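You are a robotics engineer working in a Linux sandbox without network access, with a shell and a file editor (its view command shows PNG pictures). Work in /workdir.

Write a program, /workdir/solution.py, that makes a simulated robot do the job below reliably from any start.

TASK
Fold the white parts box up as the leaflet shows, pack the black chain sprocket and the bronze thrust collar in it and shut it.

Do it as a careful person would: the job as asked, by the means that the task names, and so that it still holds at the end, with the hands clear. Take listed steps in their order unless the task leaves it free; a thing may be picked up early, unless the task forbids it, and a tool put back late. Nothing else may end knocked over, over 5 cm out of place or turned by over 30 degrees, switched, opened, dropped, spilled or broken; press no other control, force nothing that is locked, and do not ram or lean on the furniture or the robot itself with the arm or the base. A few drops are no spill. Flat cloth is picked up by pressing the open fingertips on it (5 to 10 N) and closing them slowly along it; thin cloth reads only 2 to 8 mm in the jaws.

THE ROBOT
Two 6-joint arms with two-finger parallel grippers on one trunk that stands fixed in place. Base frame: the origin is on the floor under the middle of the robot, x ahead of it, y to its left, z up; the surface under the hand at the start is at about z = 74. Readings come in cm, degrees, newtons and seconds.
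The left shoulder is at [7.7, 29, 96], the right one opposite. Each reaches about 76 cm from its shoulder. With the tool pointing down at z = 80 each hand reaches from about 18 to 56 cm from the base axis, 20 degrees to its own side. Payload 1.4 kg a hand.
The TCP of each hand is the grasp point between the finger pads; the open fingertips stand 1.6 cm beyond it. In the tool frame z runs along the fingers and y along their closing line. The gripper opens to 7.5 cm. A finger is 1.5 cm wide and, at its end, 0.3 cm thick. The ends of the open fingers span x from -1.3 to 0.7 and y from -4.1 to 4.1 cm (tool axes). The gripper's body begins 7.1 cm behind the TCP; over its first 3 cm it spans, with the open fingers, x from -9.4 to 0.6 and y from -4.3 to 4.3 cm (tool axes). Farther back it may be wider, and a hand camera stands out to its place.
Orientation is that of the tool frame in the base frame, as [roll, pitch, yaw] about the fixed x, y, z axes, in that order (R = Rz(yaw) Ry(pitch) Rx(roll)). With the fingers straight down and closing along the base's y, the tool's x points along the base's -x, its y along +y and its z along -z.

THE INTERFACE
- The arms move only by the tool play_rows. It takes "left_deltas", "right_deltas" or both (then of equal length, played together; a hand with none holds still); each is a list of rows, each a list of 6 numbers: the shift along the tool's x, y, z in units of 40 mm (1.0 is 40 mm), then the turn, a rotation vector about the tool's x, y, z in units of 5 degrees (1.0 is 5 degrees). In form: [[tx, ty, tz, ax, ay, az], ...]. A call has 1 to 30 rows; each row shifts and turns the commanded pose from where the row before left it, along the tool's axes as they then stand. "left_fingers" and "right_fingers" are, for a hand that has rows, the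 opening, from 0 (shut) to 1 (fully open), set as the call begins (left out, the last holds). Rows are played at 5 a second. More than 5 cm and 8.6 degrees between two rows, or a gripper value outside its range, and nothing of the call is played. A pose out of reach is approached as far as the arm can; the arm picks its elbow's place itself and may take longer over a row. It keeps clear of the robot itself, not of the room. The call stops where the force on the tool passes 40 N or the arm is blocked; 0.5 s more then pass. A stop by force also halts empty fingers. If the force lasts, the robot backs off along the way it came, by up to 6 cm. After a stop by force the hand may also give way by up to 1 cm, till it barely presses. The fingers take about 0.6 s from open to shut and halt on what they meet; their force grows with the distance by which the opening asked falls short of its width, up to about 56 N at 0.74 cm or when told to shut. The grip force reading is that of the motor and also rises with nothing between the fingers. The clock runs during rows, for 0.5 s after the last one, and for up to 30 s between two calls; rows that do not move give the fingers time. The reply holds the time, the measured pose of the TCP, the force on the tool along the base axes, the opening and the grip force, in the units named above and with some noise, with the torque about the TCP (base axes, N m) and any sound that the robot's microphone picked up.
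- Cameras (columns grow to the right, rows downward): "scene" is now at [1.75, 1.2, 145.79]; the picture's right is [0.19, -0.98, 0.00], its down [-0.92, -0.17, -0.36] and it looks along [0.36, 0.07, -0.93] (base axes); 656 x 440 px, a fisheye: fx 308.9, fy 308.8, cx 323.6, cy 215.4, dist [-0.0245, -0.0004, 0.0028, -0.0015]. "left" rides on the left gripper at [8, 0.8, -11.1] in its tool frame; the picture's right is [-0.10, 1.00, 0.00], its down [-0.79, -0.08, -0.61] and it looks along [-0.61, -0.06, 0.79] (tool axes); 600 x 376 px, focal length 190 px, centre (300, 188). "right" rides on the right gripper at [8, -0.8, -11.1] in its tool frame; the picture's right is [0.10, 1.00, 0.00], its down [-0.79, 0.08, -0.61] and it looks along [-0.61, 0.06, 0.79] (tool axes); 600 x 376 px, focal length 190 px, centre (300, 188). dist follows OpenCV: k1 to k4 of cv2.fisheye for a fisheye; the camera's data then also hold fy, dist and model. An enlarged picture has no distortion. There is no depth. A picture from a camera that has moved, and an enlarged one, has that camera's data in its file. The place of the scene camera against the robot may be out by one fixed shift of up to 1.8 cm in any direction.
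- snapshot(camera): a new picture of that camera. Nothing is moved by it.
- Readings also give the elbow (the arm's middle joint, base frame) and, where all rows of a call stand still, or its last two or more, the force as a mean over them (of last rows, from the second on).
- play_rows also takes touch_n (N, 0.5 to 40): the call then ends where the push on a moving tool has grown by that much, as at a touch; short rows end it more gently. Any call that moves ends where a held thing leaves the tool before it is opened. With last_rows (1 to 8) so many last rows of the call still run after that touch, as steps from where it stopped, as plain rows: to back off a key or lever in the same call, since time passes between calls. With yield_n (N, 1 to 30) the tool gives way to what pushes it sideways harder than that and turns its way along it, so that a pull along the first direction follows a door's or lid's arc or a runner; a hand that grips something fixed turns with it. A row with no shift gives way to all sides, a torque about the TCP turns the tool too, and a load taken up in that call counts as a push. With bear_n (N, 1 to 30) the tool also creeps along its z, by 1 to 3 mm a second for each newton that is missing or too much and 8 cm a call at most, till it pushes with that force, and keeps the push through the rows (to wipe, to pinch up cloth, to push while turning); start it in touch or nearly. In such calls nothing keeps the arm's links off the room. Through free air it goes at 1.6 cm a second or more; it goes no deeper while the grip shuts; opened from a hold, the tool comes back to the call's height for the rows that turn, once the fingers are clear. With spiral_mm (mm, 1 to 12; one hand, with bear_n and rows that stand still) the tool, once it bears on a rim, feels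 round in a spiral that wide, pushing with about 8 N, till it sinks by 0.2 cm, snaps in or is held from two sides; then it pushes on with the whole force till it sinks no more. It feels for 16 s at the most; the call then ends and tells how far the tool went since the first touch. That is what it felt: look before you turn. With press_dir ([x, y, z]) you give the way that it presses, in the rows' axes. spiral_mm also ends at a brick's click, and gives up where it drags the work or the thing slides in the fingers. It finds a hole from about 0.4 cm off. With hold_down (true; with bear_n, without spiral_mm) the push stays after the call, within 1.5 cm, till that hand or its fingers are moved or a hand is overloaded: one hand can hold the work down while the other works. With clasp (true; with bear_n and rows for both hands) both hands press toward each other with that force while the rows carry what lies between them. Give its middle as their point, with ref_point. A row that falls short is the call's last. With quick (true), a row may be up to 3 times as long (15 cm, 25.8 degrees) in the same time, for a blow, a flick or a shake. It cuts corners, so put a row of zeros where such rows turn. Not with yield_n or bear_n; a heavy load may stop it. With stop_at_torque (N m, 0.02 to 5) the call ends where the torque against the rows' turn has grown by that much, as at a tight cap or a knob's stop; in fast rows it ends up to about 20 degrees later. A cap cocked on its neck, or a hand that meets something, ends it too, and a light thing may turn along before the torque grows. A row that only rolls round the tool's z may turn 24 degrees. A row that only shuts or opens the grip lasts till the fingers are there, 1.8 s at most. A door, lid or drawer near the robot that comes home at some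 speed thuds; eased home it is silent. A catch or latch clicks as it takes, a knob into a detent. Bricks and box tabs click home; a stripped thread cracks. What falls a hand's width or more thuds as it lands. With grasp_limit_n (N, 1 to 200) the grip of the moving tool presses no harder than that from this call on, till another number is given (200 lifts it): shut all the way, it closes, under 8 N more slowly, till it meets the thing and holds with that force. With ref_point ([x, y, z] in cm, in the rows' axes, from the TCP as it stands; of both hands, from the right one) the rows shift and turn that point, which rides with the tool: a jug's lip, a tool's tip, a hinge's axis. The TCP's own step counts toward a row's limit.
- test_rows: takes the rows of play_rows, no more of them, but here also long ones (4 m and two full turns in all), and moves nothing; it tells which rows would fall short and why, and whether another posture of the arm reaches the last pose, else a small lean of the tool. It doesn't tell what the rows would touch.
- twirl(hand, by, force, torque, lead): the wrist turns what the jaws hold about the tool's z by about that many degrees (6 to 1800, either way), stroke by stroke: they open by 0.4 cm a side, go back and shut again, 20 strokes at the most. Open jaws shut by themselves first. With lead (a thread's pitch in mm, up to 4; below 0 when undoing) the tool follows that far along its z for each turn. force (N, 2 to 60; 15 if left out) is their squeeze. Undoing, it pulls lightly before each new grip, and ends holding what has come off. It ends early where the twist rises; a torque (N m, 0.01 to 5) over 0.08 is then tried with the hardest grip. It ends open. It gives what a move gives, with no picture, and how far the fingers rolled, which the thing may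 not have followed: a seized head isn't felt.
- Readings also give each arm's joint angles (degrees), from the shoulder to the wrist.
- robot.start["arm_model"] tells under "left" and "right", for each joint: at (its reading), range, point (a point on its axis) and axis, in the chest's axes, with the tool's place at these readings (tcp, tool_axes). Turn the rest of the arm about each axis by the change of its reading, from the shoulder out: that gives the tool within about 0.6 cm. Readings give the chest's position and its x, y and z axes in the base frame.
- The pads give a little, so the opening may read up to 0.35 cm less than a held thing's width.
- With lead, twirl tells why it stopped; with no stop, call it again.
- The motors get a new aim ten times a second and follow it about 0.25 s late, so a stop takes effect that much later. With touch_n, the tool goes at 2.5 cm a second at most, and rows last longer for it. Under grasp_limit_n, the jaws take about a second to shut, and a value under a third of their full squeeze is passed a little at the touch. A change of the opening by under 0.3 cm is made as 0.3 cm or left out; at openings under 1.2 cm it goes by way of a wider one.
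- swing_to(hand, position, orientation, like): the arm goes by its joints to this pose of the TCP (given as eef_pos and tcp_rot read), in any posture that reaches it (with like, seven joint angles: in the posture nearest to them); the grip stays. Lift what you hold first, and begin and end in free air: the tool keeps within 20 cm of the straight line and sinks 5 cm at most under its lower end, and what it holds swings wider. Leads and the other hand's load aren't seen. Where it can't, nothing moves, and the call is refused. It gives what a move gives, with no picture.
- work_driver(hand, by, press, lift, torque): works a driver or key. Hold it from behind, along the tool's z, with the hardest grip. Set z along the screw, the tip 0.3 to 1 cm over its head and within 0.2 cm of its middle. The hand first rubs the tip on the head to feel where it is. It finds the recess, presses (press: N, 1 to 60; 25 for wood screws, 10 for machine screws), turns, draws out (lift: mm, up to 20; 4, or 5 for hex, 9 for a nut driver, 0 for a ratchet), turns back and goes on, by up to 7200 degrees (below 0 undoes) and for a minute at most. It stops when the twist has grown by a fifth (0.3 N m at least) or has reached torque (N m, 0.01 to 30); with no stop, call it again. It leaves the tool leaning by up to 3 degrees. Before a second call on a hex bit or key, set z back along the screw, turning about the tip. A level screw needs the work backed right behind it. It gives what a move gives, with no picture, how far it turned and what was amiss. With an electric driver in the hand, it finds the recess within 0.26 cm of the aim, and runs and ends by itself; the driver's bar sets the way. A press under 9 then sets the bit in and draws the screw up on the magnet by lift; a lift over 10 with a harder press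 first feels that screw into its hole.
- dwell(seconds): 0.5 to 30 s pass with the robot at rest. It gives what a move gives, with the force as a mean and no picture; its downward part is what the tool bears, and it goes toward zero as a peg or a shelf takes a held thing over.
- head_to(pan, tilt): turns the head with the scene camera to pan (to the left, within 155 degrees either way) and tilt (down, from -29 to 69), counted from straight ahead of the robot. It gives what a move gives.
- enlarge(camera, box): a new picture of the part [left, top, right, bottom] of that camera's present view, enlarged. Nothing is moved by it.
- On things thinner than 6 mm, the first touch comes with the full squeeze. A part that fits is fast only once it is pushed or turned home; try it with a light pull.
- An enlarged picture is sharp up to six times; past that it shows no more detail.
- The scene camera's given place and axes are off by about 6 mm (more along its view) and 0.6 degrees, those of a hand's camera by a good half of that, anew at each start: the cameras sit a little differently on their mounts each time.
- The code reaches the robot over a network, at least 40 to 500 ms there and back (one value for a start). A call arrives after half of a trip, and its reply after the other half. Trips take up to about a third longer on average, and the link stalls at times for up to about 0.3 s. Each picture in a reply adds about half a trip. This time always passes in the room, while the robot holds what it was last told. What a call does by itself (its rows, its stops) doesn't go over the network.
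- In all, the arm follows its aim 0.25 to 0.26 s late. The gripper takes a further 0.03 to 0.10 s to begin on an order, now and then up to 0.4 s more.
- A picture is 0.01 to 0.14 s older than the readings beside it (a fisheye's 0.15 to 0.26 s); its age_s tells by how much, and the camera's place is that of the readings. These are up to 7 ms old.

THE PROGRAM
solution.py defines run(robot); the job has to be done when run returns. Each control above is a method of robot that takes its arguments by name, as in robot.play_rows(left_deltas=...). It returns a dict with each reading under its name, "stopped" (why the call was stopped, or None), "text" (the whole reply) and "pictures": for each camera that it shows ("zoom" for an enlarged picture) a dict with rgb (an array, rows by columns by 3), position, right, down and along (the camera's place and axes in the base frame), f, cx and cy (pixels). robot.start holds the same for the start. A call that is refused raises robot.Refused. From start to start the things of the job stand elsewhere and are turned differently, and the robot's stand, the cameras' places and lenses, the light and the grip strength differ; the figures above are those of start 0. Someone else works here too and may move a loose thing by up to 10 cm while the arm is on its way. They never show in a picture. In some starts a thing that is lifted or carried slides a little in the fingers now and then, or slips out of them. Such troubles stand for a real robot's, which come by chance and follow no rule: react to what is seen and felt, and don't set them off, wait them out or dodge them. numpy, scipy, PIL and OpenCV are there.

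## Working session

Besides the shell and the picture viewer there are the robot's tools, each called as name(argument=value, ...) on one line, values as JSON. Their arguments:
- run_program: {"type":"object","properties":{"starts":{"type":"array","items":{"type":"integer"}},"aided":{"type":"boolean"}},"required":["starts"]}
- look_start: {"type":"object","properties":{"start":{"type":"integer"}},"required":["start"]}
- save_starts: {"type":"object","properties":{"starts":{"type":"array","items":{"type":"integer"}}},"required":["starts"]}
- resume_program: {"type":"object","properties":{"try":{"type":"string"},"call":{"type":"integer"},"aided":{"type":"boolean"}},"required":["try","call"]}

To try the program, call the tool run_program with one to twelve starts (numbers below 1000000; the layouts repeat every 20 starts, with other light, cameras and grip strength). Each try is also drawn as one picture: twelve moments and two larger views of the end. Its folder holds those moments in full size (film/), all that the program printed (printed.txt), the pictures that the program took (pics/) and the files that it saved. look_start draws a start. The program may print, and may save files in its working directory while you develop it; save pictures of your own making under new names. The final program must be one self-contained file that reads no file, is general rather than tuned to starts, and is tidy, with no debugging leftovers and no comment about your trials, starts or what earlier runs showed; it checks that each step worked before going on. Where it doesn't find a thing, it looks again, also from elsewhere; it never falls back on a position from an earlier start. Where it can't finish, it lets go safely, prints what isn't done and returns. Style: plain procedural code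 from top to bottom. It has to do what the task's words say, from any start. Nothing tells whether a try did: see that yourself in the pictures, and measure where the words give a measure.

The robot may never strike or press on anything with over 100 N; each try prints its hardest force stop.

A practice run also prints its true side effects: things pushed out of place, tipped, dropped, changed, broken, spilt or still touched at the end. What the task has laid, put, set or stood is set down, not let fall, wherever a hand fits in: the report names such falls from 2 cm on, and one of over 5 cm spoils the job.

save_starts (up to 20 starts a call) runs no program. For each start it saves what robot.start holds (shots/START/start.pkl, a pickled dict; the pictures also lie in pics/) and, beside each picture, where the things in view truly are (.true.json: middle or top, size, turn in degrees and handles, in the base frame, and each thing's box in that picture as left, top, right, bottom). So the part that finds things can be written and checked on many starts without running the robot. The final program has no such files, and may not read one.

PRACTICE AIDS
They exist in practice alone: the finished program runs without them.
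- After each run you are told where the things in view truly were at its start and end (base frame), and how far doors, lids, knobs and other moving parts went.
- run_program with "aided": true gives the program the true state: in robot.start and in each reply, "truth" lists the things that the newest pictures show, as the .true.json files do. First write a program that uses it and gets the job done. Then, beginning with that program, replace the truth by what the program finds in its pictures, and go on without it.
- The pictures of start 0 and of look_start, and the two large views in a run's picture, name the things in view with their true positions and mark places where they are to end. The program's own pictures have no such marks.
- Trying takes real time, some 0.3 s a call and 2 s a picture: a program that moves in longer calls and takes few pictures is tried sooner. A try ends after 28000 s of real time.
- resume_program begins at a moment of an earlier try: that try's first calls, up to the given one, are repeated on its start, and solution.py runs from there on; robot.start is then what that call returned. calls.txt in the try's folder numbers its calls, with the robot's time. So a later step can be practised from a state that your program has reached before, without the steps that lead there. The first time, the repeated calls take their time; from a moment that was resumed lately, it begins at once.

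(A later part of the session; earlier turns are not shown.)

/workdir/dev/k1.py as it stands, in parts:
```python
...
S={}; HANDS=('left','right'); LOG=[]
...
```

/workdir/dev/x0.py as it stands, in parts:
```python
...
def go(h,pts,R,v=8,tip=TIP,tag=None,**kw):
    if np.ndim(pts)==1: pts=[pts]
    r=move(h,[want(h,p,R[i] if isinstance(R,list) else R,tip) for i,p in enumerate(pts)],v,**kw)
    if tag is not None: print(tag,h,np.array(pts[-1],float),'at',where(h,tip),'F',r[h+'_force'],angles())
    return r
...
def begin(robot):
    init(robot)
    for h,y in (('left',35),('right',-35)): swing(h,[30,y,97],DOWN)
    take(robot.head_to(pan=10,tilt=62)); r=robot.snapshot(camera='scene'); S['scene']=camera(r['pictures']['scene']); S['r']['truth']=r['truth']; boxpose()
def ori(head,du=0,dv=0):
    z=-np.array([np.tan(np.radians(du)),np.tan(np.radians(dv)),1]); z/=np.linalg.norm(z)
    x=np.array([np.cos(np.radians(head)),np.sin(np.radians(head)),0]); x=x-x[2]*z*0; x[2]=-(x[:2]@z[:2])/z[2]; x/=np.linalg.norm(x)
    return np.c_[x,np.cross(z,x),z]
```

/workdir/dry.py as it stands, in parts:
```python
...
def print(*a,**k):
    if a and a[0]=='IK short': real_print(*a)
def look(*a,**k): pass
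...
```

```bash
cd /workdir && cat b.sh && wc -l dev/*.py solution.py && cat solution.py
```

```text
#!/bin/bash
cd /workdir; cat dev/k0.py dev/k1.py dev/col.py dev/v0.py dev/x0.py - > solution.py
   21 dev/col.py
   34 dev/k0.py
   82 dev/k1.py
   54 dev/v0.py
   45 dev/x0.py
  255 solution.py
  491 total
import numpy as np, pickle, time
from scipy.spatial.transform import Rotation as Ro
np.set_printoptions(precision=2, suppress=True, linewidth=200)
JI=[0,1,3,4,5,6]
def rv(v): return Ro.from_rotvec(v).as_matrix()
def logR(R): return Ro.from_matrix(R).as_rotvec()
def mkarm(start,h):
    m=start['arm_model'][h]; ch=np.array(start['chest position'])
    return dict(q0=np.radians(np.array(m['at'])[JI]),rng=np.radians(np.array(m['range'])[JI]),
      pt=np.array(m['point'])[JI]+ch,ax=np.array([a/np.linalg.norm(a) for a in np.array(m['axis'])[JI]]),
      p=np.array(m['tcp'])+ch,R=Ro.from_matrix(np.array(m['tool_axes']).T).as_matrix())
def fk(A,q):
    R=np.eye(3);t=np.zeros(3);ax=[];pt=[]
    for i in range(6):
        ax.append(R@A['ax'][i]);pt.append(R@A['pt'][i]+t)
        Q=rv(A['ax'][i]*(q[i]-A['q0'][i])); t=t+R@(A['pt'][i]-Q@A['pt'][i]); R=R@Q
    p=R@A['p']+t; ax=np.array(ax);pt=np.array(pt)
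    return p,R@A['R'],np.vstack([np.cross(ax,p-pt).T,ax.T])
def ik(A,p,R,q):
    q=q.copy()
    for _ in range(50):
        p1,R1,J=fk(A,q); e=np.r_[p-p1,logR(R@R1.T)*20]; J=J.copy();J[3:]*=20
        if np.abs(e).max()<1e-4: break
        d=np.linalg.solve(J.T@J+0.05*np.eye(6),J.T@e); d*=min(1,0.4/np.abs(d).max())
        q=np.clip(q+d,A['rng'][:,0],A['rng'][:,1])
    return q,np.linalg.norm(e)
def pose(r,h): return np.array(r[h+'_eef_pos']), Ro.from_euler('xyz',r[h+'_tcp_rot'],degrees=True).as_matrix()
def qof(r,h): return np.radians(np.array(r[h+'_joint angles'])[JI])
def eul(R): return Ro.from_matrix(R).as_euler('xyz',degrees=True).tolist()
def rows(p0,R0,P):
    out=[]
    for p,R in P:
        out.append(np.r_[R0.T@(p-p0)/4,np.degrees(logR(R0.T@R))/5].tolist()); p0,R0=p,R
    return out
LAG_UP=np.radians([0.52,1.3,0.7,1.4,0.9,0.9]); LAG_DN=np.radians([0.58,1.65,0.85,1.55,0.95,0.95])
DOWN=np.diag([-1.,1,-1])
S={}; HANDS=('left','right'); LOG=[]
def init(robot):
    S['robot']=robot; S['r']=robot.start
    for h in HANDS:
        S[h]=dict(A=mkarm(robot.start,h),cmd=None)
    take(robot.start)
def take(r):
    if 'left_eef_pos' not in r: return r
    S['r']=r
    for h in HANDS:
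        H=S[h]; H['p'],H['R']=pose(r,h); H['q']=ik(H['A'],H['p'],H['R'],qof(r,h))[0]
    if r.get('stopped'):
        for h in HANDS:
            H=S[h]; H['cmd']=(H['p'],H['R']); H['qc']=H['q'].copy(); H['qd']=H['q'].copy(); H['off']=np.zeros(6)
    for l in r['text'].split('\n'):
        if not l.startswith(('left_','right_','chest','head','time_s','left joints','right joints','stops so far')): print('  >>',l)
    if 'out of reach' in r['text']: raise RuntimeError('short')
    return r
def swing(h,p,R,like=None):
    kw={} if like is None else dict(like=np.insert(np.degrees(like),2,0).tolist())
    take(S['robot'].swing_to(hand=h,position=list(map(float,p)),orientation=eul(R),**kw))
    H=S[h]; H['cmd']=(np.array(p,float),R); H['qc']=ik(H['A'],H['cmd'][0],R,H['q'])[0]; H['qd']=H['q'].copy(); H['off']=H['qc']-H['q']
def interp(a,b,t): return a[0]+(b[0]-a[0])*t, a[1]@rv(logR(a[1].T@b[1])*t)
def plan(h,way,v,w=6.0):
    H=S[h]; cur=fk(H['A'],H['qd'])[:2]; q=H['qd']; Q=[]
    for nx in way:
        nx=(np.array(nx[0],float),nx[1])
        n=int(np.ceil(max(np.linalg.norm(nx[0]-cur[0])/(v*0.2),np.degrees(np.linalg.norm(logR(cur[1].T@nx[1])))/w,1e-6)))
        for k in range(n):
            q,e=ik(H['A'],*interp(cur,nx,(k+1)/n),q)
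            if e>0.3: print('IK short',h,round(e,2),np.degrees(q))
            Q.append(q)
        cur=nx
    return Q
KJ=np.array([70,80,80,10,10,10.])
def play(Qs,fingers=None,still=1,force=None,**kw):
    fingers=fingers or {}; force=force or {}
    n=max([len(v) for v in Qs.values()]+[1]); R={}
    for h in set(Qs)|set(fingers)|set(force):
        H=S[h]; Q=list(Qs.get(h,[])); Q+=[Q[-1] if Q else H['qd']]*(n+still-len(Q)); R[h]=[]
        F0=H.get('F',np.zeros(3)); F1=H['F']=np.array(force.get(h,F0),float)
        for k,q in enumerate(Q):
            p_,R_,J=fk(H['A'],q); F=F0+(F1-F0)*min(1,(k+1)/n); bias=J.T@np.r_[F,np.cross(R_@TIP,F)]/100/KJ
            d=q-H['qd']; H['qd']=q
            H['off']=np.clip(H['off']+12*d,np.minimum(-LAG_DN,H['off']*(d==0)),np.maximum(LAG_UP,H['off']*(d==0)))
            H['qc']=np.clip(q+H['off']+bias,H['A']['rng'][:,0],H['A']['rng'][:,1])
            R[h].append(fk(H['A'],H['qc'])[:2])
    # subdivide rows that are too long
    out={h:[] for h in R}
    for k in range(n+still):
        m=1
        for h in R:
            a=S[h]['cmd'];b=R[h][k]
            m=max(m,int(np.ceil(max(np.linalg.norm(b[0]-a[0])/4.9,np.degrees(np.linalg.norm(logR(a[1].T@b[1])))/8.5))))
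        for h in R:
            a=S[h]['cmd'];b=R[h][k]; out[h]+=rows(*a,[interp(a,b,(j+1)/m) for j in range(m)]); S[h]['cmd']=b
    N=len(next(iter(out.values())))
    for i in range(0,N,30):
        a={h+'_deltas':out[h][i:i+30] for h in out}
        if i==0: a.update({h+'_fingers':float(f) for h,f in fingers.items()})
        r=take(S['robot'].play_rows(**a,**kw))
    return r
def move(h,way,v=10,fingers=None,w=6.0,still=1,F=None,n=1,**kw):
    Q=plan(h,way,v,w); Q+=[Q[-1]]*(n-len(Q))
    return play({h:Q},None if fingers is None else {h:fingers},still,None if F is None else {h:S['box'][1]@np.array(F,float)},**kw)
def err(h):
    H=S[h]; p,R,_=fk(H['A'],H['qd']); return H['p']-p, np.degrees(logR(H['R']@R.T))
def settle(h,tol=0.12,n=3):
    H=S[h]
    for _ in range(n):
        e=H['qd']-H['q']
        if np.linalg.norm(err(h)[0])<tol: break
        now=H['qc']-H['q']
        edge=np.where(e>0,np.maximum(now,0.8*LAG_UP),np.minimum(now,-0.8*LAG_DN))
        H['off']=np.where(np.abs(e)>np.radians(0.08),edge,H['off'])
        play({h:[H['qd']]},still=1)
def tr(name,r=None):
    for t in (r or S['r']).get('truth',[]):
        if t['name']==name: return t
def savelog(): pickle.dump((S['robot'].start['arm_model'],S['robot'].start['chest position'],LOG),open('log.pkl','wb'))
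def joints(A,q):
    R=np.eye(3);t=np.zeros(3);ax=[];pt=[]
    for i in range(6):
        ax.append(R@A['ax'][i]);pt.append(R@A['pt'][i]+t)
        Q=rv(A['ax'][i]*(q[i]-A['q0'][i])); t=t+R@(A['pt'][i]-Q@A['pt'][i]); R=R@Q
    return np.array(pt),np.array(ax),R@A['p']+t,R@A['R']
def tool_balls(op=0):
    B=[]
    for s in (1,-1):
        y=op/2
        B+=[(0.05,s*(y+.12),1.2,0.45),(0.1,s*(y+.3),-1,0.5),(-2,s*(y+.3),-1,0.5),(-0.2,s*(y+.6),-3.5,0.8),(-4.2,s*(y+.6),-3.5,0.8),(-0.5,s*(y+1.2),-6,1.2),(-4.5,s*(y+1.2),-6,1.2),(-8.4,s*(y+1.2),-6.4,1.2)]
        B+=[(x,s*3.4,-8.6,1.5) for x in (-8.2,-5.7,-3.2,-0.7)]
    B+=[(-8.2,0,-8.6,1.5),(-0.7,0,-8.6,1.5),(-4.4,0,-11,3),(-4.4,0,-14,3),(-4.4,0,-17,3),(8.7,0,-12,1.8),(1.5,0,-12.3,.6),(4.5,0,-12.3,.6)]
    return np.array(B,float)
def balls(A,q,op=0):
    pt,ax,p,R=joints(A,q); T=tool_balls(op); out=[np.c_[T[:,:3]@R.T+p,T[:,3]]]
    out_=np.cross(ax[3],np.cross(pt[4]-pt[3],ax[3]))
    e=[(pt[4],3.3),(pt[4]+(pt[4]-pt[5])@ax[4]*ax[4]*0.6,3.0),(pt[3],3.6),((pt[3]+pt[4])/2,3.0)]
    e+=[(pt[2]+(pt[3]-pt[2])*t,3.4) for t in (0,.2,.4,.6,.8)]
    out.append(np.array([np.r_[c,r] for c,r in e])); return np.vstack(out)
def gap(a,b): return (np.linalg.norm(a[:,None,:3]-b[None,:,:3],axis=2)-a[:,None,3]-b[None,:,3]).min()
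import cv2
from scipy.ndimage import map_coordinates
def camera(pic):
    R=Ro.from_matrix(np.array([pic['right'],pic['down'],pic['along']],float).T).as_matrix()
    return dict(p=np.array(pic['position'],float),R=R,f=pic['f'],fy=pic.get('fy',pic['f']),c=np.array([pic['cx'],pic['cy']])-0.5,dist=pic.get('dist'),rgb=pic['rgb'])
def pix(c,X):
    x,y,z=np.moveaxis(X,-1,0)
    if c['dist'] is not None:
        r=np.maximum(np.hypot(x,y),1e-9); t=np.arctan2(r,z); k=c['dist']
        s=t*(1+k[0]*t**2+k[1]*t**4+k[2]*t**6+k[3]*t**8)/r
    else: s=1/np.maximum(z,0.5)
    return np.stack([c['f']*x*s,c['fy']*y*s],-1)+c['c']
def project(c,P): return pix(c,(np.asarray(P,float)-c['p'])@c['R'])
def sample(img,q): return map_coordinates(img,[q[...,1],q[...,0]],order=1,mode='nearest')
HALF=[(0,32.2),(5.56,32.2),(6.74,27.58),(7.3,27.58),(7.3,26.86),(11.9,25.05),(11.9,19.0),(10.57,16.43),(9.23,14.77),(8.14,14.04),(7.25,13.84),None,
      (8,13.35),(11.98,13.35),(12.98,11.33),(12.98,7.4),None,(13.17,7.3),(13.17,-7.3),None,(12.98,-7.4),(12.98,-11.33),(11.98,-13.35),(8,-13.35),None,(7.42,-13.4),(7.1,-19.2),(5.9,-19.2),None,(5.8,-19.5),(2.5,-19.5),None,(2.4,-19.2),(0,-19.2)]
def outline(step=0.5):
    P=[];N=[]
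    for a,b in zip(HALF,HALF[1:]):
        if a is None or b is None: continue
        a=np.array(a,float);b=np.array(b,float);L=np.linalg.norm(b-a)
        if L<1: continue
        n=max(1,int(L/step)); d=(b-a)/L
        for t in (np.arange(n)+0.8)/(n+0.6):
            for s in (1,-1):
                p=a+(b-a)*t;P.append([s*p[0],p[1],0.3]);N.append([-s*d[1],d[0],0])
    return np.array(P),np.array(N)
def own_mask(q,opening=0):
    x,y=q[...,0]-300,q[...,1]
    return (y>150)&(np.abs(x)<np.interp(y,[150,200,240,275,376],[12,38,70,125,135])+opening*9)
def fit_pose(c,Rb,pb,P,N,ranges,hidden=None,prior=(1.5,0.08)):
    """Rb,pb: the model in the camera's axes."""
    g=cv2.GaussianBlur(c['rgb'][:,:,2].astype(np.float32),(0,0),0.6); Hh,Ww=g.shape; R0,p0=Rb,pb
    for rg in ranges:
        X=P@Rb.T+pb; q=pix(c,X); t=pix(c,X+np.cross(N,[0,0,1])@Rb.T*0.05)-q; n=np.c_[t[:,1],-t[:,0]]; n/=np.linalg.norm(n,axis=1)[:,None]+1e-9
        n*=np.sign(((pix(c,X+N@Rb.T*0.05)-q)*n).sum(1))[:,None]
        w=max(2,int(rg/2)); s=np.arange(-2*rg-w,2*rg+w+1)*0.5
        pr=np.log(sample(g,q[:,None]+n[:,None]*s[None,:,None])+8)
        ker=np.r_[np.ones(w),0,-np.ones(w)]/w
        d=np.lib.stride_tricks.sliding_window_view(np.exp(pr),2*w+1,axis=1)@ker; ss=s[w:-w]
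        j=np.clip((d*(1-0.3*(ss/rg)**2)).argmax(1),1,len(ss)-2); i=np.arange(len(j))
        a,b,e=d[i,j-1],d[i,j],d[i,j+1]; off=ss[j]+0.5*np.clip(0.5*(a-e)/np.minimum(a-2*b+e,-1e-6),-1,1)
        seen=(X[:,2]>2)&(q[:,0]>3)&(q[:,0]<Ww-4)&(q[:,1]>3)&(q[:,1]<Hh-4)
        if hidden is not None: seen&=~hidden(q)
        ok=seen&(b>10); tgt=q+n*off[:,None]
        for it in range(5):
            X=P@Rb.T+pb; q=pix(c,X); r=((tgt-q)*n).sum(1)
            G=np.stack([((pix(c,X+0.01*e_)-q)*n).sum(1)/0.01 for e_ in np.eye(3)],1)
            J=np.c_[G,np.cross(X-pb,G)]; sc=max(0.4,rg*0.5*0.7**it); wt=ok/(1+(r/sc)**2)**2/sc**2
            Pm=np.diag([prior[0]**-2]*3+[prior[1]**-2]*3)*10
            dx=np.linalg.solve((J.T*wt)@J+Pm,(J.T*wt)@r+Pm@np.r_[p0-pb,logR(R0@Rb.T)])
            pb=pb+dx[:3];Rb=rv(dx[3:])@Rb
    good=ok&(np.abs(r)<0.8)
    return Rb,pb,good,seen,r
TIP=np.array([0.6,0,1.6])
def rz(d): return rv([0,0,np.radians(d)])
def boxpose():
    b=tr('white parts box'); s=tr('white parts box front wall') or tr('white parts box back wall')
    if b is None: return S['box']
    S['box']=(np.array([b['centre'][0],b['centre'][1],74.0]),rz(b['yaw'])); return S['box']
def angles():
    d={t['name'][16:]:t['now'] for t in S['r'].get('truth',[]) if 'now' in t}
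    b=tr('white parts box')
    return ' '.join(f"{''.join(w[0] for w in k.split()) if k not in('lid','lid flap') else k}={v:.0f}" for k,v in sorted(d.items()) if abs(v)>0.7)+(f" box={b['centre']},{b['yaw']},{b['tilt']}" if b else '')
def orient(head,tilt=0,lean=0):
    """camera side toward `head` (deg, box frame); top leans by tilt toward the camera side and by lean toward head+90."""
    return rz(head+180)@rv([np.radians(lean),0,0])@rv([0,-np.radians(tilt),0])@DOWN
def look(h,ranges=(24,16,10,6,3,2),sel=None):
    r=S['robot'].snapshot(camera=h); S['r']['truth']=r['truth']; c=camera(r['pictures'][h]); H=S[h]; B,RB=boxpose(); P,N=outline()
    if sel is not None: k=sel(P);P=P[k];N=N[k]
    dR,dp=H.get('fix',(np.eye(3),np.zeros(3))); tip=H['p']+H['R']@TIP
    Rc=dR@c['R']; pc=tip+dp+dR@(c['p']-tip)
    Rb,pb,good,seen,res=fit_pose(c,Rc.T@RB,(B-pc)@Rc,P,N,ranges,lambda q:own_mask(q,S['r'][h+'_opening']))
    Rc=RB@Rb.T; pc=B-Rc@pb; dR=Rc@c['R'].T; dp=pc+dR@(tip-c['p'])-tip
    H['fix']=(dR,dp); print(' look',h,good.sum(),seen.sum(),dp,np.degrees(logR(dR)))
def want(h,p,R,tip=TIP):
    B,RB=S['box']; dR,dp=S[h].get('fix',(np.eye(3),np.zeros(3)))
    Rw=RB@R; pw=B+RB@np.array(p,float)+Rw@(TIP-tip); Rr=dR.T@Rw
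    return pw-dp-Rr@TIP,Rr
def where(h,tip=TIP):
    B,RB=S['box']; H=S[h]; dR,dp=H.get('fix',(np.eye(3),np.zeros(3)))
    return RB.T@(H['p']+H['R']@TIP+dp+dR@H['R']@(tip-TIP)-B)
def go(h,pts,R,v=8,tip=TIP,tag=None,**kw):
    if np.ndim(pts)==1: pts=[pts]
    r=move(h,[want(h,p,R[i] if isinstance(R,list) else R,tip) for i,p in enumerate(pts)],v,**kw)
    if tag is not None: print(tag,h,np.array(pts[-1],float),'at',where(h,tip),'F',r[h+'_force'],angles())
    return r
def shot(box=None,cen=(0,0,3),size=110):
    if 'scene' not in S: S['scene']=camera(S['robot'].snapshot(camera='scene')['pictures']['scene'])
    B,RB=S['box']; q=project(S['scene'],B+RB@np.array(cen,float))
    r=S['robot'].enlarge(camera='scene',box=[int(q[0]-size/2),int(q[1]-size/2),int(q[0]+size/2),int(q[1]+size/2)]); return r
def begin(robot):
    init(robot)
    for h,y in (('left',35),('right',-35)): swing(h,[30,y,97],DOWN)
    take(robot.head_to(pan=10,tilt=62)); r=robot.snapshot(camera='scene'); S['scene']=camera(r['pictures']['scene']); S['r']['truth']=r['truth']; boxpose()
def ori(head,du=0,dv=0):
    z=-np.array([np.tan(np.radians(du)),np.tan(np.radians(dv)),1]); z/=np.linalg.norm(z)
    x=np.array([np.cos(np.radians(head)),np.sin(np.radians(head)),0]); x=x-x[2]*z*0; x[2]=-(x[:2]@z[:2])/z[2]; x/=np.linalg.norm(x)
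    return np.c_[x,np.cross(z,x),z]
def run(robot):
    begin(robot)
    RL=ori(90,15,25)
    go('left',[5,4,8],RL,fingers=0,v=15); look('left'); go('left',[5,4,2],RL); look('left')
    go('left',[5,4,0.3],RL,v=4); go('left',[5,4,0.3],RL,tag='press',F=[0,0,-14],n=4)
    RR=ori(-90,-8,-10)
    go('right',[-14.0,1,6],RR,fingers=0,v=15); look('right'); go('right',[-13.9,1,1.0],RR); look('right')
    go('right',[-13.9,1,0],RR,tag='down',v=3,F=[0,0,-1])
    go('right',[-13.4,1,0],RR,tag='in',v=3,F=[7,0,-1],n=5)
    for z in (0.3,0.6,1.0,2.0): go('right',[-13.4+z*z/11,1,z],RR,tag='up',v=2,F=[7-z*1.5,0,2],n=3)
    robot.snapshot(camera='right')
    RR=ori(-90,-8,-20)
    arc=lambda A:[[-7.65-4.3*np.cos(np.radians(a)),-3,4.3*np.sin(np.radians(a))] for a in A]
    go('right',arc([40]),RR,tag=50,v=3,F=[0,0,0])
    for b in (60,90,110,130,150):
        go('right',arc(np.linspace(40,b,5)),RR,tag=b,v=3)
        go('right',arc(np.linspace(b,20,7)),RR,tag='back',v=5)
        take(robot.dwell(seconds=10)); print(angles())
    shot(cen=(-8,0,3))
```

run_program(starts=[6], aided=true)

```text
start 6: the program ran to its end; ended at 122 s after 38 calls; force stops 0; side effects: order box is still touched; picture: runs/016_start6/film.png
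truly, at the start (base frame, cm): white parts box middle [39.1, 4.6, 74.1], turned 0.0 degrees; black chain sprocket middle [34.1, -24.8, 74.8], turned -45.0 degrees; white parts box inside top [39.1, 4.8, 74.3], turned 0.0 degrees; bronze thrust collar middle [52.1, -18.4, 74.8], turned 160.0 degrees; white parts box left side middle [28.7, 4.6, 74.1], turned to -0.0 degrees (shut 90.0, open 0.0); white parts box left back ear middle [28.7, 14.9, 74.1], turned to 0.0 degrees (shut 90.0, open 0.0); white parts box back wall middle [39.1, 15.0, 74.1], turned to -0.0 degrees (shut 90.0, open 0.0); white parts box left front ear middle [28.7, -5.6, 74.1], turned to -0.0 degrees (shut 90.0, open 0.0); white parts box front wall middle [39.1, -5.8, 74.1], turned to -0.0 degrees (shut 90.0, open 0.0); white parts box right side middle [49.5, 4.6, 74.1], turned to -0.0 degrees (shut 90.0, open 0.0); white parts box left lid wing middle [29.9, 25.3, 74.1], turned to 0.0 degrees (shut 90.0, open 0.0); white parts box wall top middle [39.1, -8.9, 74.1], turned to -0.0 degrees (shut 90.0, open 0.0); white parts box lid middle [39.2, 24.9, 74.1], turned to 0.0 degrees (shut 90.0, open 0.0); white parts box right back ear middle [49.5, 14.8, 74.1], turned to 0.0 degrees (shut 90.0, open 0.0); white parts box inner wall middle [39.1, -12.0, 74.1], turned to -0.0 degrees (shut 90.0, open 0.0); white parts box right front ear middle [49.5, -5.7, 74.1], turned to -0.0 degrees (shut 90.0, open 0.0)
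truly, at the end (base frame, cm): white parts box middle [39.1, 4.6, 74.1], turned 0.0 degrees; white parts box inside top [39.1, 4.7, 74.3], turned 0.0 degrees; bronze thrust collar middle [52.1, -18.4, 74.8], turned 160.0 degrees; white parts box left side middle [28.7, 4.6, 74.2], turned to 0.0 degrees (shut 90.0, open 0.0); white parts box right side middle [49.6, 4.5, 74.1], turned to 0.0 degrees (shut 90.0, open 0.0); white parts box right back ear middle [49.6, 14.8, 74.2], turned to 0.0 degrees (shut 90.0, open 0.0); white parts box left front ear middle [28.7, -5.7, 74.2], turned to -0.0 degrees (shut 90.0, open 0.0); white parts box back wall middle [39.2, 15.0, 74.1], turned to 0.0 degrees (shut 90.0, open 0.0); white parts box left back ear middle [28.8, 14.8, 74.2], turned to 0.0 degrees (shut 90.0, open 0.0); white parts box front wall middle [39.1, -5.9, 74.2], turned to -0.0 degrees (shut 90.0, open 0.0); white parts box right front ear middle [49.5, -5.7, 74.2], turned to -0.0 degrees (shut 90.0, open 0.0); white parts box right lid wing middle [48.5, 25.2, 74.1], turned to 0.0 degrees (shut 90.0, open 0.0); white parts box lid middle [39.2, 24.9, 74.2], turned to -0.0 degrees (shut 90.0, open 0.0); white parts box inner wall middle [39.1, -12.0, 74.2], turned to -0.0 degrees (shut 90.0, open 0.0); box leaflet middle [64.4, 18.3, 87.3], turned -83.0 degrees; white parts box left lid wing middle [29.9, 25.2, 74.2], turned to -0.0 degrees (shut 90.0, open 0.0)
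truly, parts that move: white parts box left side turns from 90 (shut) to 0 (open) degrees: -0 at the start, -0 to -0 on the way, 0 at the end; white parts box left back ear turns from 90 (shut) to 0 (open) degrees: 0 at the start, 0 to 0 on the way, 0 at the end; white parts box back wall turns from 90 (shut) to 0 (open) degrees: -0 at the start, -0 to -0 on the way, 0 at the end; white parts box left front ear turns from 90 (shut) to 0 (open) degrees: -0 at the start, -0 to -0 on the way, -0 at the end; white parts box front wall turns from 90 (shut) to 0 (open) degrees: -0 at the start, -0 to -0 on the way, -0 at the end; white parts box right side turns from 90 (shut) to 0 (open) degrees: -0 at the start, -0 to -0 on the way, 0 at the end; white parts box left lid wing turns from 90 (shut) to 0 (open) degrees: 0 at the start, 0 to 0 on the way, -0 at the end; white parts box wall top turns from 90 (shut) to 0 (open) degrees: -0 at the start, -0 to -0 on the way, -0 at the end
 look left 127 127 [-0.08  0.14  0.38] [-0.59  0.34  2.9 ]
 look left 118 118 [-0.15  0.3   0.39] [-0.63  0.65  2.91]
press left [5.  4.  0.3] at [5.23 4.02 0.46] F [2.3, -0.2, 19.3]  box=[39.1, 4.6, 74.1],0.0,0
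 look right 103 115 [-0.02 -0.24 -0.08] [-0.49 -2.15  0.65]
 look right 76 87 [-0.09 -0.26 -0.07] [-0.54 -2.46  1.11]
down right [-13.9   1.    0. ] at [-13.95   0.93   0.08] F [-2.2, -0.5, 6.9]  box=[39.1, 4.6, 74.1],0.0,0
in right [-13.4   1.    0. ] at [-13.09   0.64   0.1 ] F [-10.5, -5.0, 2.9]  box=[39.1, 4.6, 74.1],0.0,0
up right [-13.39   1.     0.3 ] at [-13.     0.75   0.42] F [-5.9, 0.4, -3.3]  box=[39.1, 4.6, 74.1],0.0,0
up right [-13.37   1.     0.6 ] at [-9.97  0.96  1.71] F [-0.3, -0.2, -2.5]  box=[39.1, 4.6, 74.1],0.0,0
up right [-13.31   1.     1.  ] at [-9.96  1.06  1.9 ] F [0.7, 0.9, -2.9]  box=[39.1, 4.6, 74.1],0.0,0
up right [-13.04   1.     2.  ] at [-10.16   1.07   2.62] F [-0.7, 0.0, -2.8]  box=[39.1, 4.6, 74.1],0.0,0
50 right [-10.94  -3.     2.76] at [-10.87  -2.94   2.71] F [3.0, 5.1, -2.3]  box=[39.1, 4.6, 74.1],0.0,0
60 right [-9.8  -3.    3.72] at [-10.09  -3.47   3.41] F [-0.9, -2.1, -2.7]  box=[39.1, 4.6, 74.1],0.0,0
back right [-11.69  -3.     1.47] at [-11.51  -2.81   1.63] F [0.7, 0.1, 3.5]  box=[39.1, 4.6, 74.1],0.0,0
 box=[39.1, 4.6, 74.1],0.0,0
90 right [-7.65 -3.    4.3 ] at [-7.93 -3.36  4.13] F [-3.7, -4.6, 0.2]  box=[39.1, 4.6, 74.1],0.0,0
back right [-11.69  -3.     1.47] at [-11.62  -2.81   1.5 ] F [1.4, 0.9, 2.4]  box=[39.1, 4.6, 74.1],0.0,0
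 box=[39.1, 4.6, 74.1],0.0,0
110 right [-6.18 -3.    4.04] at [-6.51 -3.35  3.83] F [-4.1, -3.2, 0.4]  box=[39.1, 4.6, 74.1],0.0,0
back right [-11.69  -3.     1.47] at [-11.52  -2.86   1.59] F [0.9, -0.9, 3.1]  box=[39.1, 4.6, 74.1],0.0,0
 box=[39.1, 4.6, 74.1],0.0,0
130 right [-4.89 -3.    3.29] at [-5.19 -3.48  3.11] F [-4.2, -3.8, 0.8]  box=[39.1, 4.6, 74.1],0.0,0
back right [-11.69  -3.     1.47] at [-11.6   -2.89   1.42] F [1.6, -0.3, 2.0]  box=[39.1, 4.6, 74.1],0.0,0
 box=[39.1, 4.6, 74.1],0.0,0
150 right [-3.93 -3.    2.15] at [-4.07 -3.23  2.03] F [-3.7, -3.4, 1.1]  box=[39.1, 4.6, 74.1],0.0,0
back right [-11.69  -3.     1.47] at [-11.62  -3.02   1.51] F [0.3, -1.1, 3.0]  box=[39.1, 4.6, 74.1],0.0,0
 box=[39.1, 4.6, 74.1],0.0,0
```

View /workdir/start0/pics/000_scene.png

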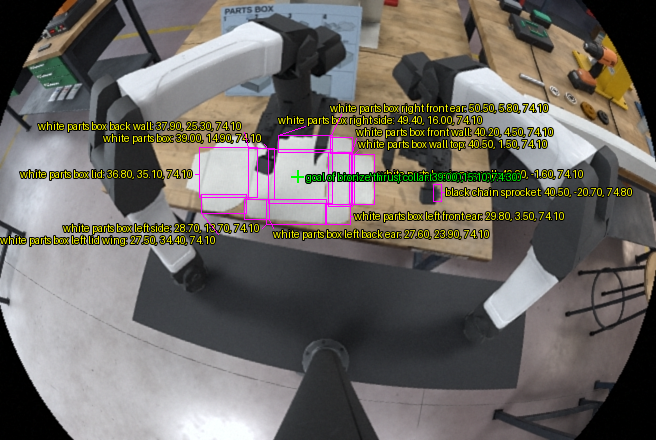

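```bash
cd /workdir && ls runs runs/016_start6 runs/016_start6/pics | head -80; for r in runs/011* runs/012* runs/013* runs/014* runs/015*; do echo == $r; grep -v look $r/printed.txt | cut -c1-170 | head -42; done
```

```text
runs:
002_start1
003_start1
004_start1
005_start1
006_start1
007_start19
008_start19
009_start6
010_start6
011_start6
012_start6
013_start6
014_start6
015_start6
016_start6

runs/016_start6:
calls.txt
film
film.png
pics
printed.txt
solution.py

runs/016_start6/pics:
000_left.json
000_left.png
000_right.json
000_right.png
000_scene.json
000_scene.png
004_scene.json
004_scene.png
006_left.json
006_left.png
009_left.json
009_left.png
014_right.json
014_right.png
016_right.json
016_right.png
025_right.json
025_right.png
052_zoom.json
052_zoom.png
== runs/011_start6
press left [ 0.  5. -1.] at [0.04 5.03 0.55] F [-2.6, 3.3, 13.8]  box=[39.1, 4.6, 74.1],0.0,0
TRY 20 2.5
down right [  0.  -20.2   0. ] at [  0.2  -20.09   0.27] F [1.4, -0.2, 5.1]  box=[39.1, 4.6, 74.1],0.0,0
in right [  0.  -16.9   0. ] at [  0.09 -19.66   0.23] F [-5.4, -9.7, 9.8]  box=[39.2, 4.6, 74.1],0.0,0
up right [  0.  -16.9   0.2] at [  0.07 -19.33   0.34] F [-0.4, -6.2, 0.3]  box=[39.2, 4.6, 74.1],0.0,0
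up right [  0.  -16.9   0.5] at [  0.08 -19.33   0.34] F [0.3, -6.2, -1.6]  box=[39.2, 4.6, 74.1],0.0,0
up right [  0.  -16.9   1. ] at [  0.08 -19.33   0.37] F [0.9, -6.0, -2.0]  box=[39.2, 4.6, 74.1],0.0,0
up right [  0.  -16.9   2. ] at [  0.04 -19.33   0.85] F [1.0, -5.5, -3.3] fw=2 wt=1 box=[39.2, 4.6, 74.1],0.0,0
TRY 45 2.5
down right [  0.  -20.2   0. ] at [ -0.16 -20.21   0.18] F [-4.6, 2.5, 3.3] iw=1 wt=1 box=[39.2, 4.5, 74.1],0.0,0
in right [  0.  -16.9   0. ] at [  0.28 -19.12   0.19] F [1.9, -13.1, 5.2] iw=1 wt=1 box=[39.2, 4.6, 74.1],0.0,0
up right [  0.  -16.9   0.2] at [  0.24 -19.12   0.2 ] F [3.3, -10.5, 1.9] iw=1 wt=1 box=[39.2, 4.6, 74.1],0.0,0
up right [  0.  -16.9   0.5] at [  0.24 -19.12   0.2 ] F [4.1, -10.3, 1.7] iw=1 wt=1 box=[39.3, 4.6, 74.1],0.0,0
up right [  0.  -16.9   1. ] at [  0.28 -19.14   0.21] F [4.8, -8.6, -0.5] iw=1 wt=1 box=[39.3, 4.6, 74.1],0.0,0
up right [  0.  -16.9   2. ] at [  0.25 -19.11   0.4 ] F [4.1, -8.0, -4.0] fw=1 iw=1 wt=1 box=[39.3, 4.6, 74.1],0.0,0
TRY 0 2.5
down right [  0.  -20.2   0. ] at [  0.21 -20.15   0.23] F [1.1, -1.0, 6.0] iw=1 box=[39.3, 4.6, 74.1],0.0,0
in right [  0.  -16.9   0. ] at [  0.01 -19.4    0.27] F [-4.4, -7.3, 2.9] iw=1 box=[39.3, 4.6, 74.1],0.0,0
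up right [  0.  -16.9   0.2] at [  0.06 -19.4    0.35] F [0.0, -5.0, -1.5] iw=1 box=[39.3, 4.6, 74.1],0.0,0
up right [  0.  -16.9   0.5] at [  0.04 -19.41   0.38] F [0.5, -5.5, -1.3] iw=1 box=[39.3, 4.6, 74.1],0.0,0
up right [  0.  -16.9   1. ] at [ -0.02 -19.42   0.47] F [1.4, -6.1, -2.8] iw=1 box=[39.3, 4.6, 74.1],0.0,0
up right [  0.  -16.9   2. ] at [ -0.02 -19.34   1.45] F [2.3, -4.8, -2.9] fw=3 iw=2 wt=3 box=[39.3, 4.6, 74.1],0.0,0
TRY 55 2.5
down right [  0.  -20.2   0. ] at [  0.28 -20.3    0.55] F [-3.4, 0.0, 3.5] iw=1 box=[39.3, 4.6, 74.1],0.0,0
in right [  0.  -16.9   0. ] at [  1.4  -18.84   0.55] F [4.2, -13.8, 2.8] iw=1 box=[39.8, 5.4, 74.1],2.0,0
up right [  0.  -16.9   0.2] at [  1.1  -18.76   0.6 ] F [3.3, -11.2, 1.0] iw=1 box=[39.8, 5.5, 74.1],2.0,0
up right [  0.  -16.9   0.5] at [  0.93 -18.75   0.61] F [5.2, -10.9, 0.4] iw=1 box=[39.8, 5.5, 74.1],2.0,0
up right [  0.  -16.9   1. ] at [  0.67 -18.75   0.64] F [2.8, -11.7, -1.5] iw=1 box=[39.8, 5.6, 74.1],2.0,0
up right [  0.  -16.9   2. ] at [  0.49 -18.75   0.87] F [5.1, -11.1, -3.3] iw=1 wt=1 box=[39.8, 5.6, 74.1],2.0,0
== runs/012_start6
press left [ 1.5  7.  -1. ] at [1.68 7.23 0.55] F [-2.4, 0.1, 13.7]  box=[39.1, 4.6, 74.1],0.0,0
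down right [-14.   -4.   -0.1] at [-13.91  -3.78   0.01] F [-0.1, 0.2, 5.7]  box=[39.2, 4.6, 74.1],0.0,0
in right [-10.4  -4.   -0.1] at [-12.84  -4.23   0.07] F [-7.5, -2.5, 4.0]  box=[39.5, 4.5, 74.1],1.0,0
up right [-10.4  -4.    0.5] at [-12.62  -4.39   0.25] F [-2.8, 0.4, -2.5] ls=1 box=[39.7, 4.5, 74.1],1.0,0
up right [-10.4  -4.    1. ] at [-12.55  -4.41   0.4 ] F [-1.7, 0.8, -3.4] ls=2 box=[39.7, 4.5, 74.1],1.0,0
up right [-10.4  -4.    2. ] at [-11.15  -4.15   1.71] F [-0.5, 0.2, -2.9] ls=1 box=[39.7, 4.4, 74.1],2.0,0
up right [-10.4  -4.    3. ] at [-11.07  -4.1    2.64] F [-1.3, -0.6, -2.2] ls=1 box=[39.7, 4.4, 74.1],2.0,0
50 right [-10.41  -4.     3.29] at [-11.1   -4.14   2.92] F [0.0, -1.0, -3.1] ls=1 box=[39.7, 4.4, 74.1],2.0,0
60 right [-9.8  -4.    3.72] at [-10.47  -4.08   3.42] F [-3.9, -3.0, 0.1] ls=1 box=[39.7, 4.4, 74.1],2.0,0
back right [-11.69  -4.     1.47] at [-11.4   -3.68   1.66] F [0.0, 0.0, 2.3] ls=1 box=[39.7, 4.4, 74.1],2.0,0
ls=1 box=[39.7, 4.4, 74.1],2.0,0
90 right [-7.65 -4.    4.3 ] at [-7.82 -4.33  4.3 ] F [-4.8, -4.4, 0.9] ls=1 box=[39.7, 4.4, 74.1],2.0,0
back right [-11.69  -4.     1.47] at [-11.44  -3.71   1.62] F [-0.3, -0.7, 3.3] ls=1 box=[39.7, 4.4, 74.1],2.0,0
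ls=1 box=[39.8, 4.4, 74.1],2.0,0
  >> right hand out of reach, approached as far as the arm can: row 10 (row 10: the arm would meet the other arm; short by 0.3 cm and 0.0 degrees)
Traceback (most recent call last):
  File "solution.py", line 220, in run
    go('right',arc(np.linspace(50,b,5)),RR,tag=b,v=3)
    ~~^^^^^^^^^^^^^^^^^^^^^^^^^^^^^^^^^^^^^^^^^^^^^^^
  File "solution.py", line 195, in go
    r=move(h,[want(h,p,R[i] if isinstance(R,list) else R,tip) for i,p in enumerate(pts)],v,**kw)
  File "solution.py", line 95, in move
    return play({h:plan(h,way,v,w)},None if fingers is None else {h:fingers},still,**kw)
  File "solution.py", line 92, in play
    r=take(S['robot'].play_rows(**a,**kw))
  File "solution.py", line 51, in take
    if 'out of reach' in r['text']: raise RuntimeError('short')
                                    ^^^^^^^^^^^^^^^^^^^^^^^^^^^
RuntimeError: short
== runs/013_start6
STOPPED stopped in row 10 (left hand): the force on the tool passed its limit at 40 N (the readings are from after the stop); the commanded pose is now the measured one
  >> stops so far: 1, the hardest at 40 N
  >> stopped in row 10 (left hand): the force on the tool passed its limit at 40 N (the readings are from after the stop); the commanded pose is now the measured one
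  >> stops so far: 1, the hardest at 40 N
  >> stops so far: 1, the hardest at 40 N
  >> stops so far: 1, the hardest at 40 N
  >> stops so far: 1, the hardest at 40 N
  >> stops so far: 1, the hardest at 40 N
  >> stops so far: 1, the hardest at 40 N
  >> stops so far: 1, the hardest at 40 N
  >> stops so far: 1, the hardest at 40 N
  >> stops so far: 1, the hardest at 40 N
  >> left hand out of reach, approached as far as the arm can: row 1 (row 1: the arm would meet the robot's body; short by 0.8 cm and 1.0 degrees)
  >> stops so far: 1, the hardest at 40 N
Traceback (most recent call last):
  File "solution.py", line 213, in run
    r=go(h,p+[*rng.uniform(-2.5,2.5,2),rng.uniform(-2.2,-1)],R,v=4,still=3); H=S[h]
  File "solution.py", line 195, in go
    r=move(h,[want(h,p,R[i] if isinstance(R,list) else R,tip) for i,p in enumerate(pts)],v,**kw)
  File "solution.py", line 95, in move
    return play({h:plan(h,way,v,w)},None if fingers is None else {h:fingers},still,**kw)
  File "solution.py", line 92, in play
    r=take(S['robot'].play_rows(**a,**kw))
  File "solution.py", line 51, in take
    if 'out of reach' in r['text']: raise RuntimeError('short')
                                    ^^^^^^^^^^^^^^^^^^^^^^^^^^^
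RuntimeError: short
== runs/014_start6
432.14225006103516
== runs/015_start6
press left [5.  3.  0.3] at [4.42 3.08 0.06] F [-1.4, 1.1, 24.2]  box=[39.2, 4.6, 74.1],0.0,0
  >> right hand out of reach, approached as far as the arm can: row 14 (row 14: the arm would meet the other arm; short by 2.1 cm and 4.0 degrees)
Traceback (most recent call last):
  File "solution.py", line 218, in run
  File "solution.py", line 201, in go
    r=move(h,[want(h,p,R[i] if isinstance(R,list) else R,tip) for i,p in enumerate(pts)],v,**kw)
  File "solution.py", line 101, in move
    return play({h:Q},None if fingers is None else {h:fingers},still,None if F is None else {h:S['box'][1]@np.array(F,float)},**kw)
  File "solution.py", line 97, in play
    r=take(S['robot'].play_rows(**a,**kw))
  File "solution.py", line 53, in take
    if 'out of reach' in r['text']: raise RuntimeError('short')
                                    ^^^^^^^^^^^^^^^^^^^^^^^^^^^
RuntimeError: short
```

```bash
cd /workdir && ./b.sh <<'EOF'
def zoom(h,box=(240,110,360,230)): S['robot'].enlarge(camera=h,box=list(box))
def run(robot):
    begin(robot)
    RL=ori(90,15,25)
    go('left',[5,4,8],RL,fingers=0,v=15); look('left'); go('left',[5,4,2],RL); look('left')
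    go('left',[5,4,0.3],RL,v=4); go('left',[5,4,0.3],RL,tag='press',F=[0,0,-14],n=4)
    RR=ori(-90,-8,-10)
    go('right',[-14.0,1,6],RR,fingers=0,v=15); look('right')
    for op,du,dv,F in ((0,-22,-2,5),(3,-12,-2,5),(3,-25,-2,5),(0,-8,-2,5)):
        print('TRY',op,du,dv,F)
        RR=ori(-90,du,dv); tip=np.array([0.3,op/2-(0.25 if op==0 else 0),1.6]); k=dict(tip=tip)
        go('right',[-13.9,1,2.0],RR,fingers=op/7.5,**k); go('right',[-13.9,1,1.0],RR,**k); look('right')
        go('right',[-13.9,1,0],RR,tag='down',v=3,F=[0,0,-1],**k)
        go('right',[-13.2,1,0],RR,tag='in',v=3,F=[F,0,-1],n=5,**k); zoom('right')
        for z in (0.1,0.3,0.6,1.0):
            go('right',[-13.2+z*z/11,1,z],RR,tag='up',v=2,F=[F,0,0],n=2,**k)
            if z in (0.3,1.0): zoom('right')
        go('right',[-14,1,2],RR,tag='off',F=[0,0,0],**k)
EOF
python3 dry.py 6 | tail -5
```

```text
TIGHT line [12] arms/body/joint [12.47 -0.24 37.94] {'right': array([ 74.,  47.,  98.,  26., 111., -17.])}
TIGHT line [17] arms/body/joint [10.89 -0.19 37.94] {'right': array([ 74.,  42.,  98.,  33., 111., -17.])}
TIGHT line [12] arms/body/joint [12.01  0.68 37.94] {'right': array([ 73.,  47.,  98.,  26., 113., -19.])}
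TIGHT line [17] arms/body/joint [10.21  0.97 37.94] {'right': array([ 73.,  41.,  97.,  32., 114., -19.])}
dry ok
```

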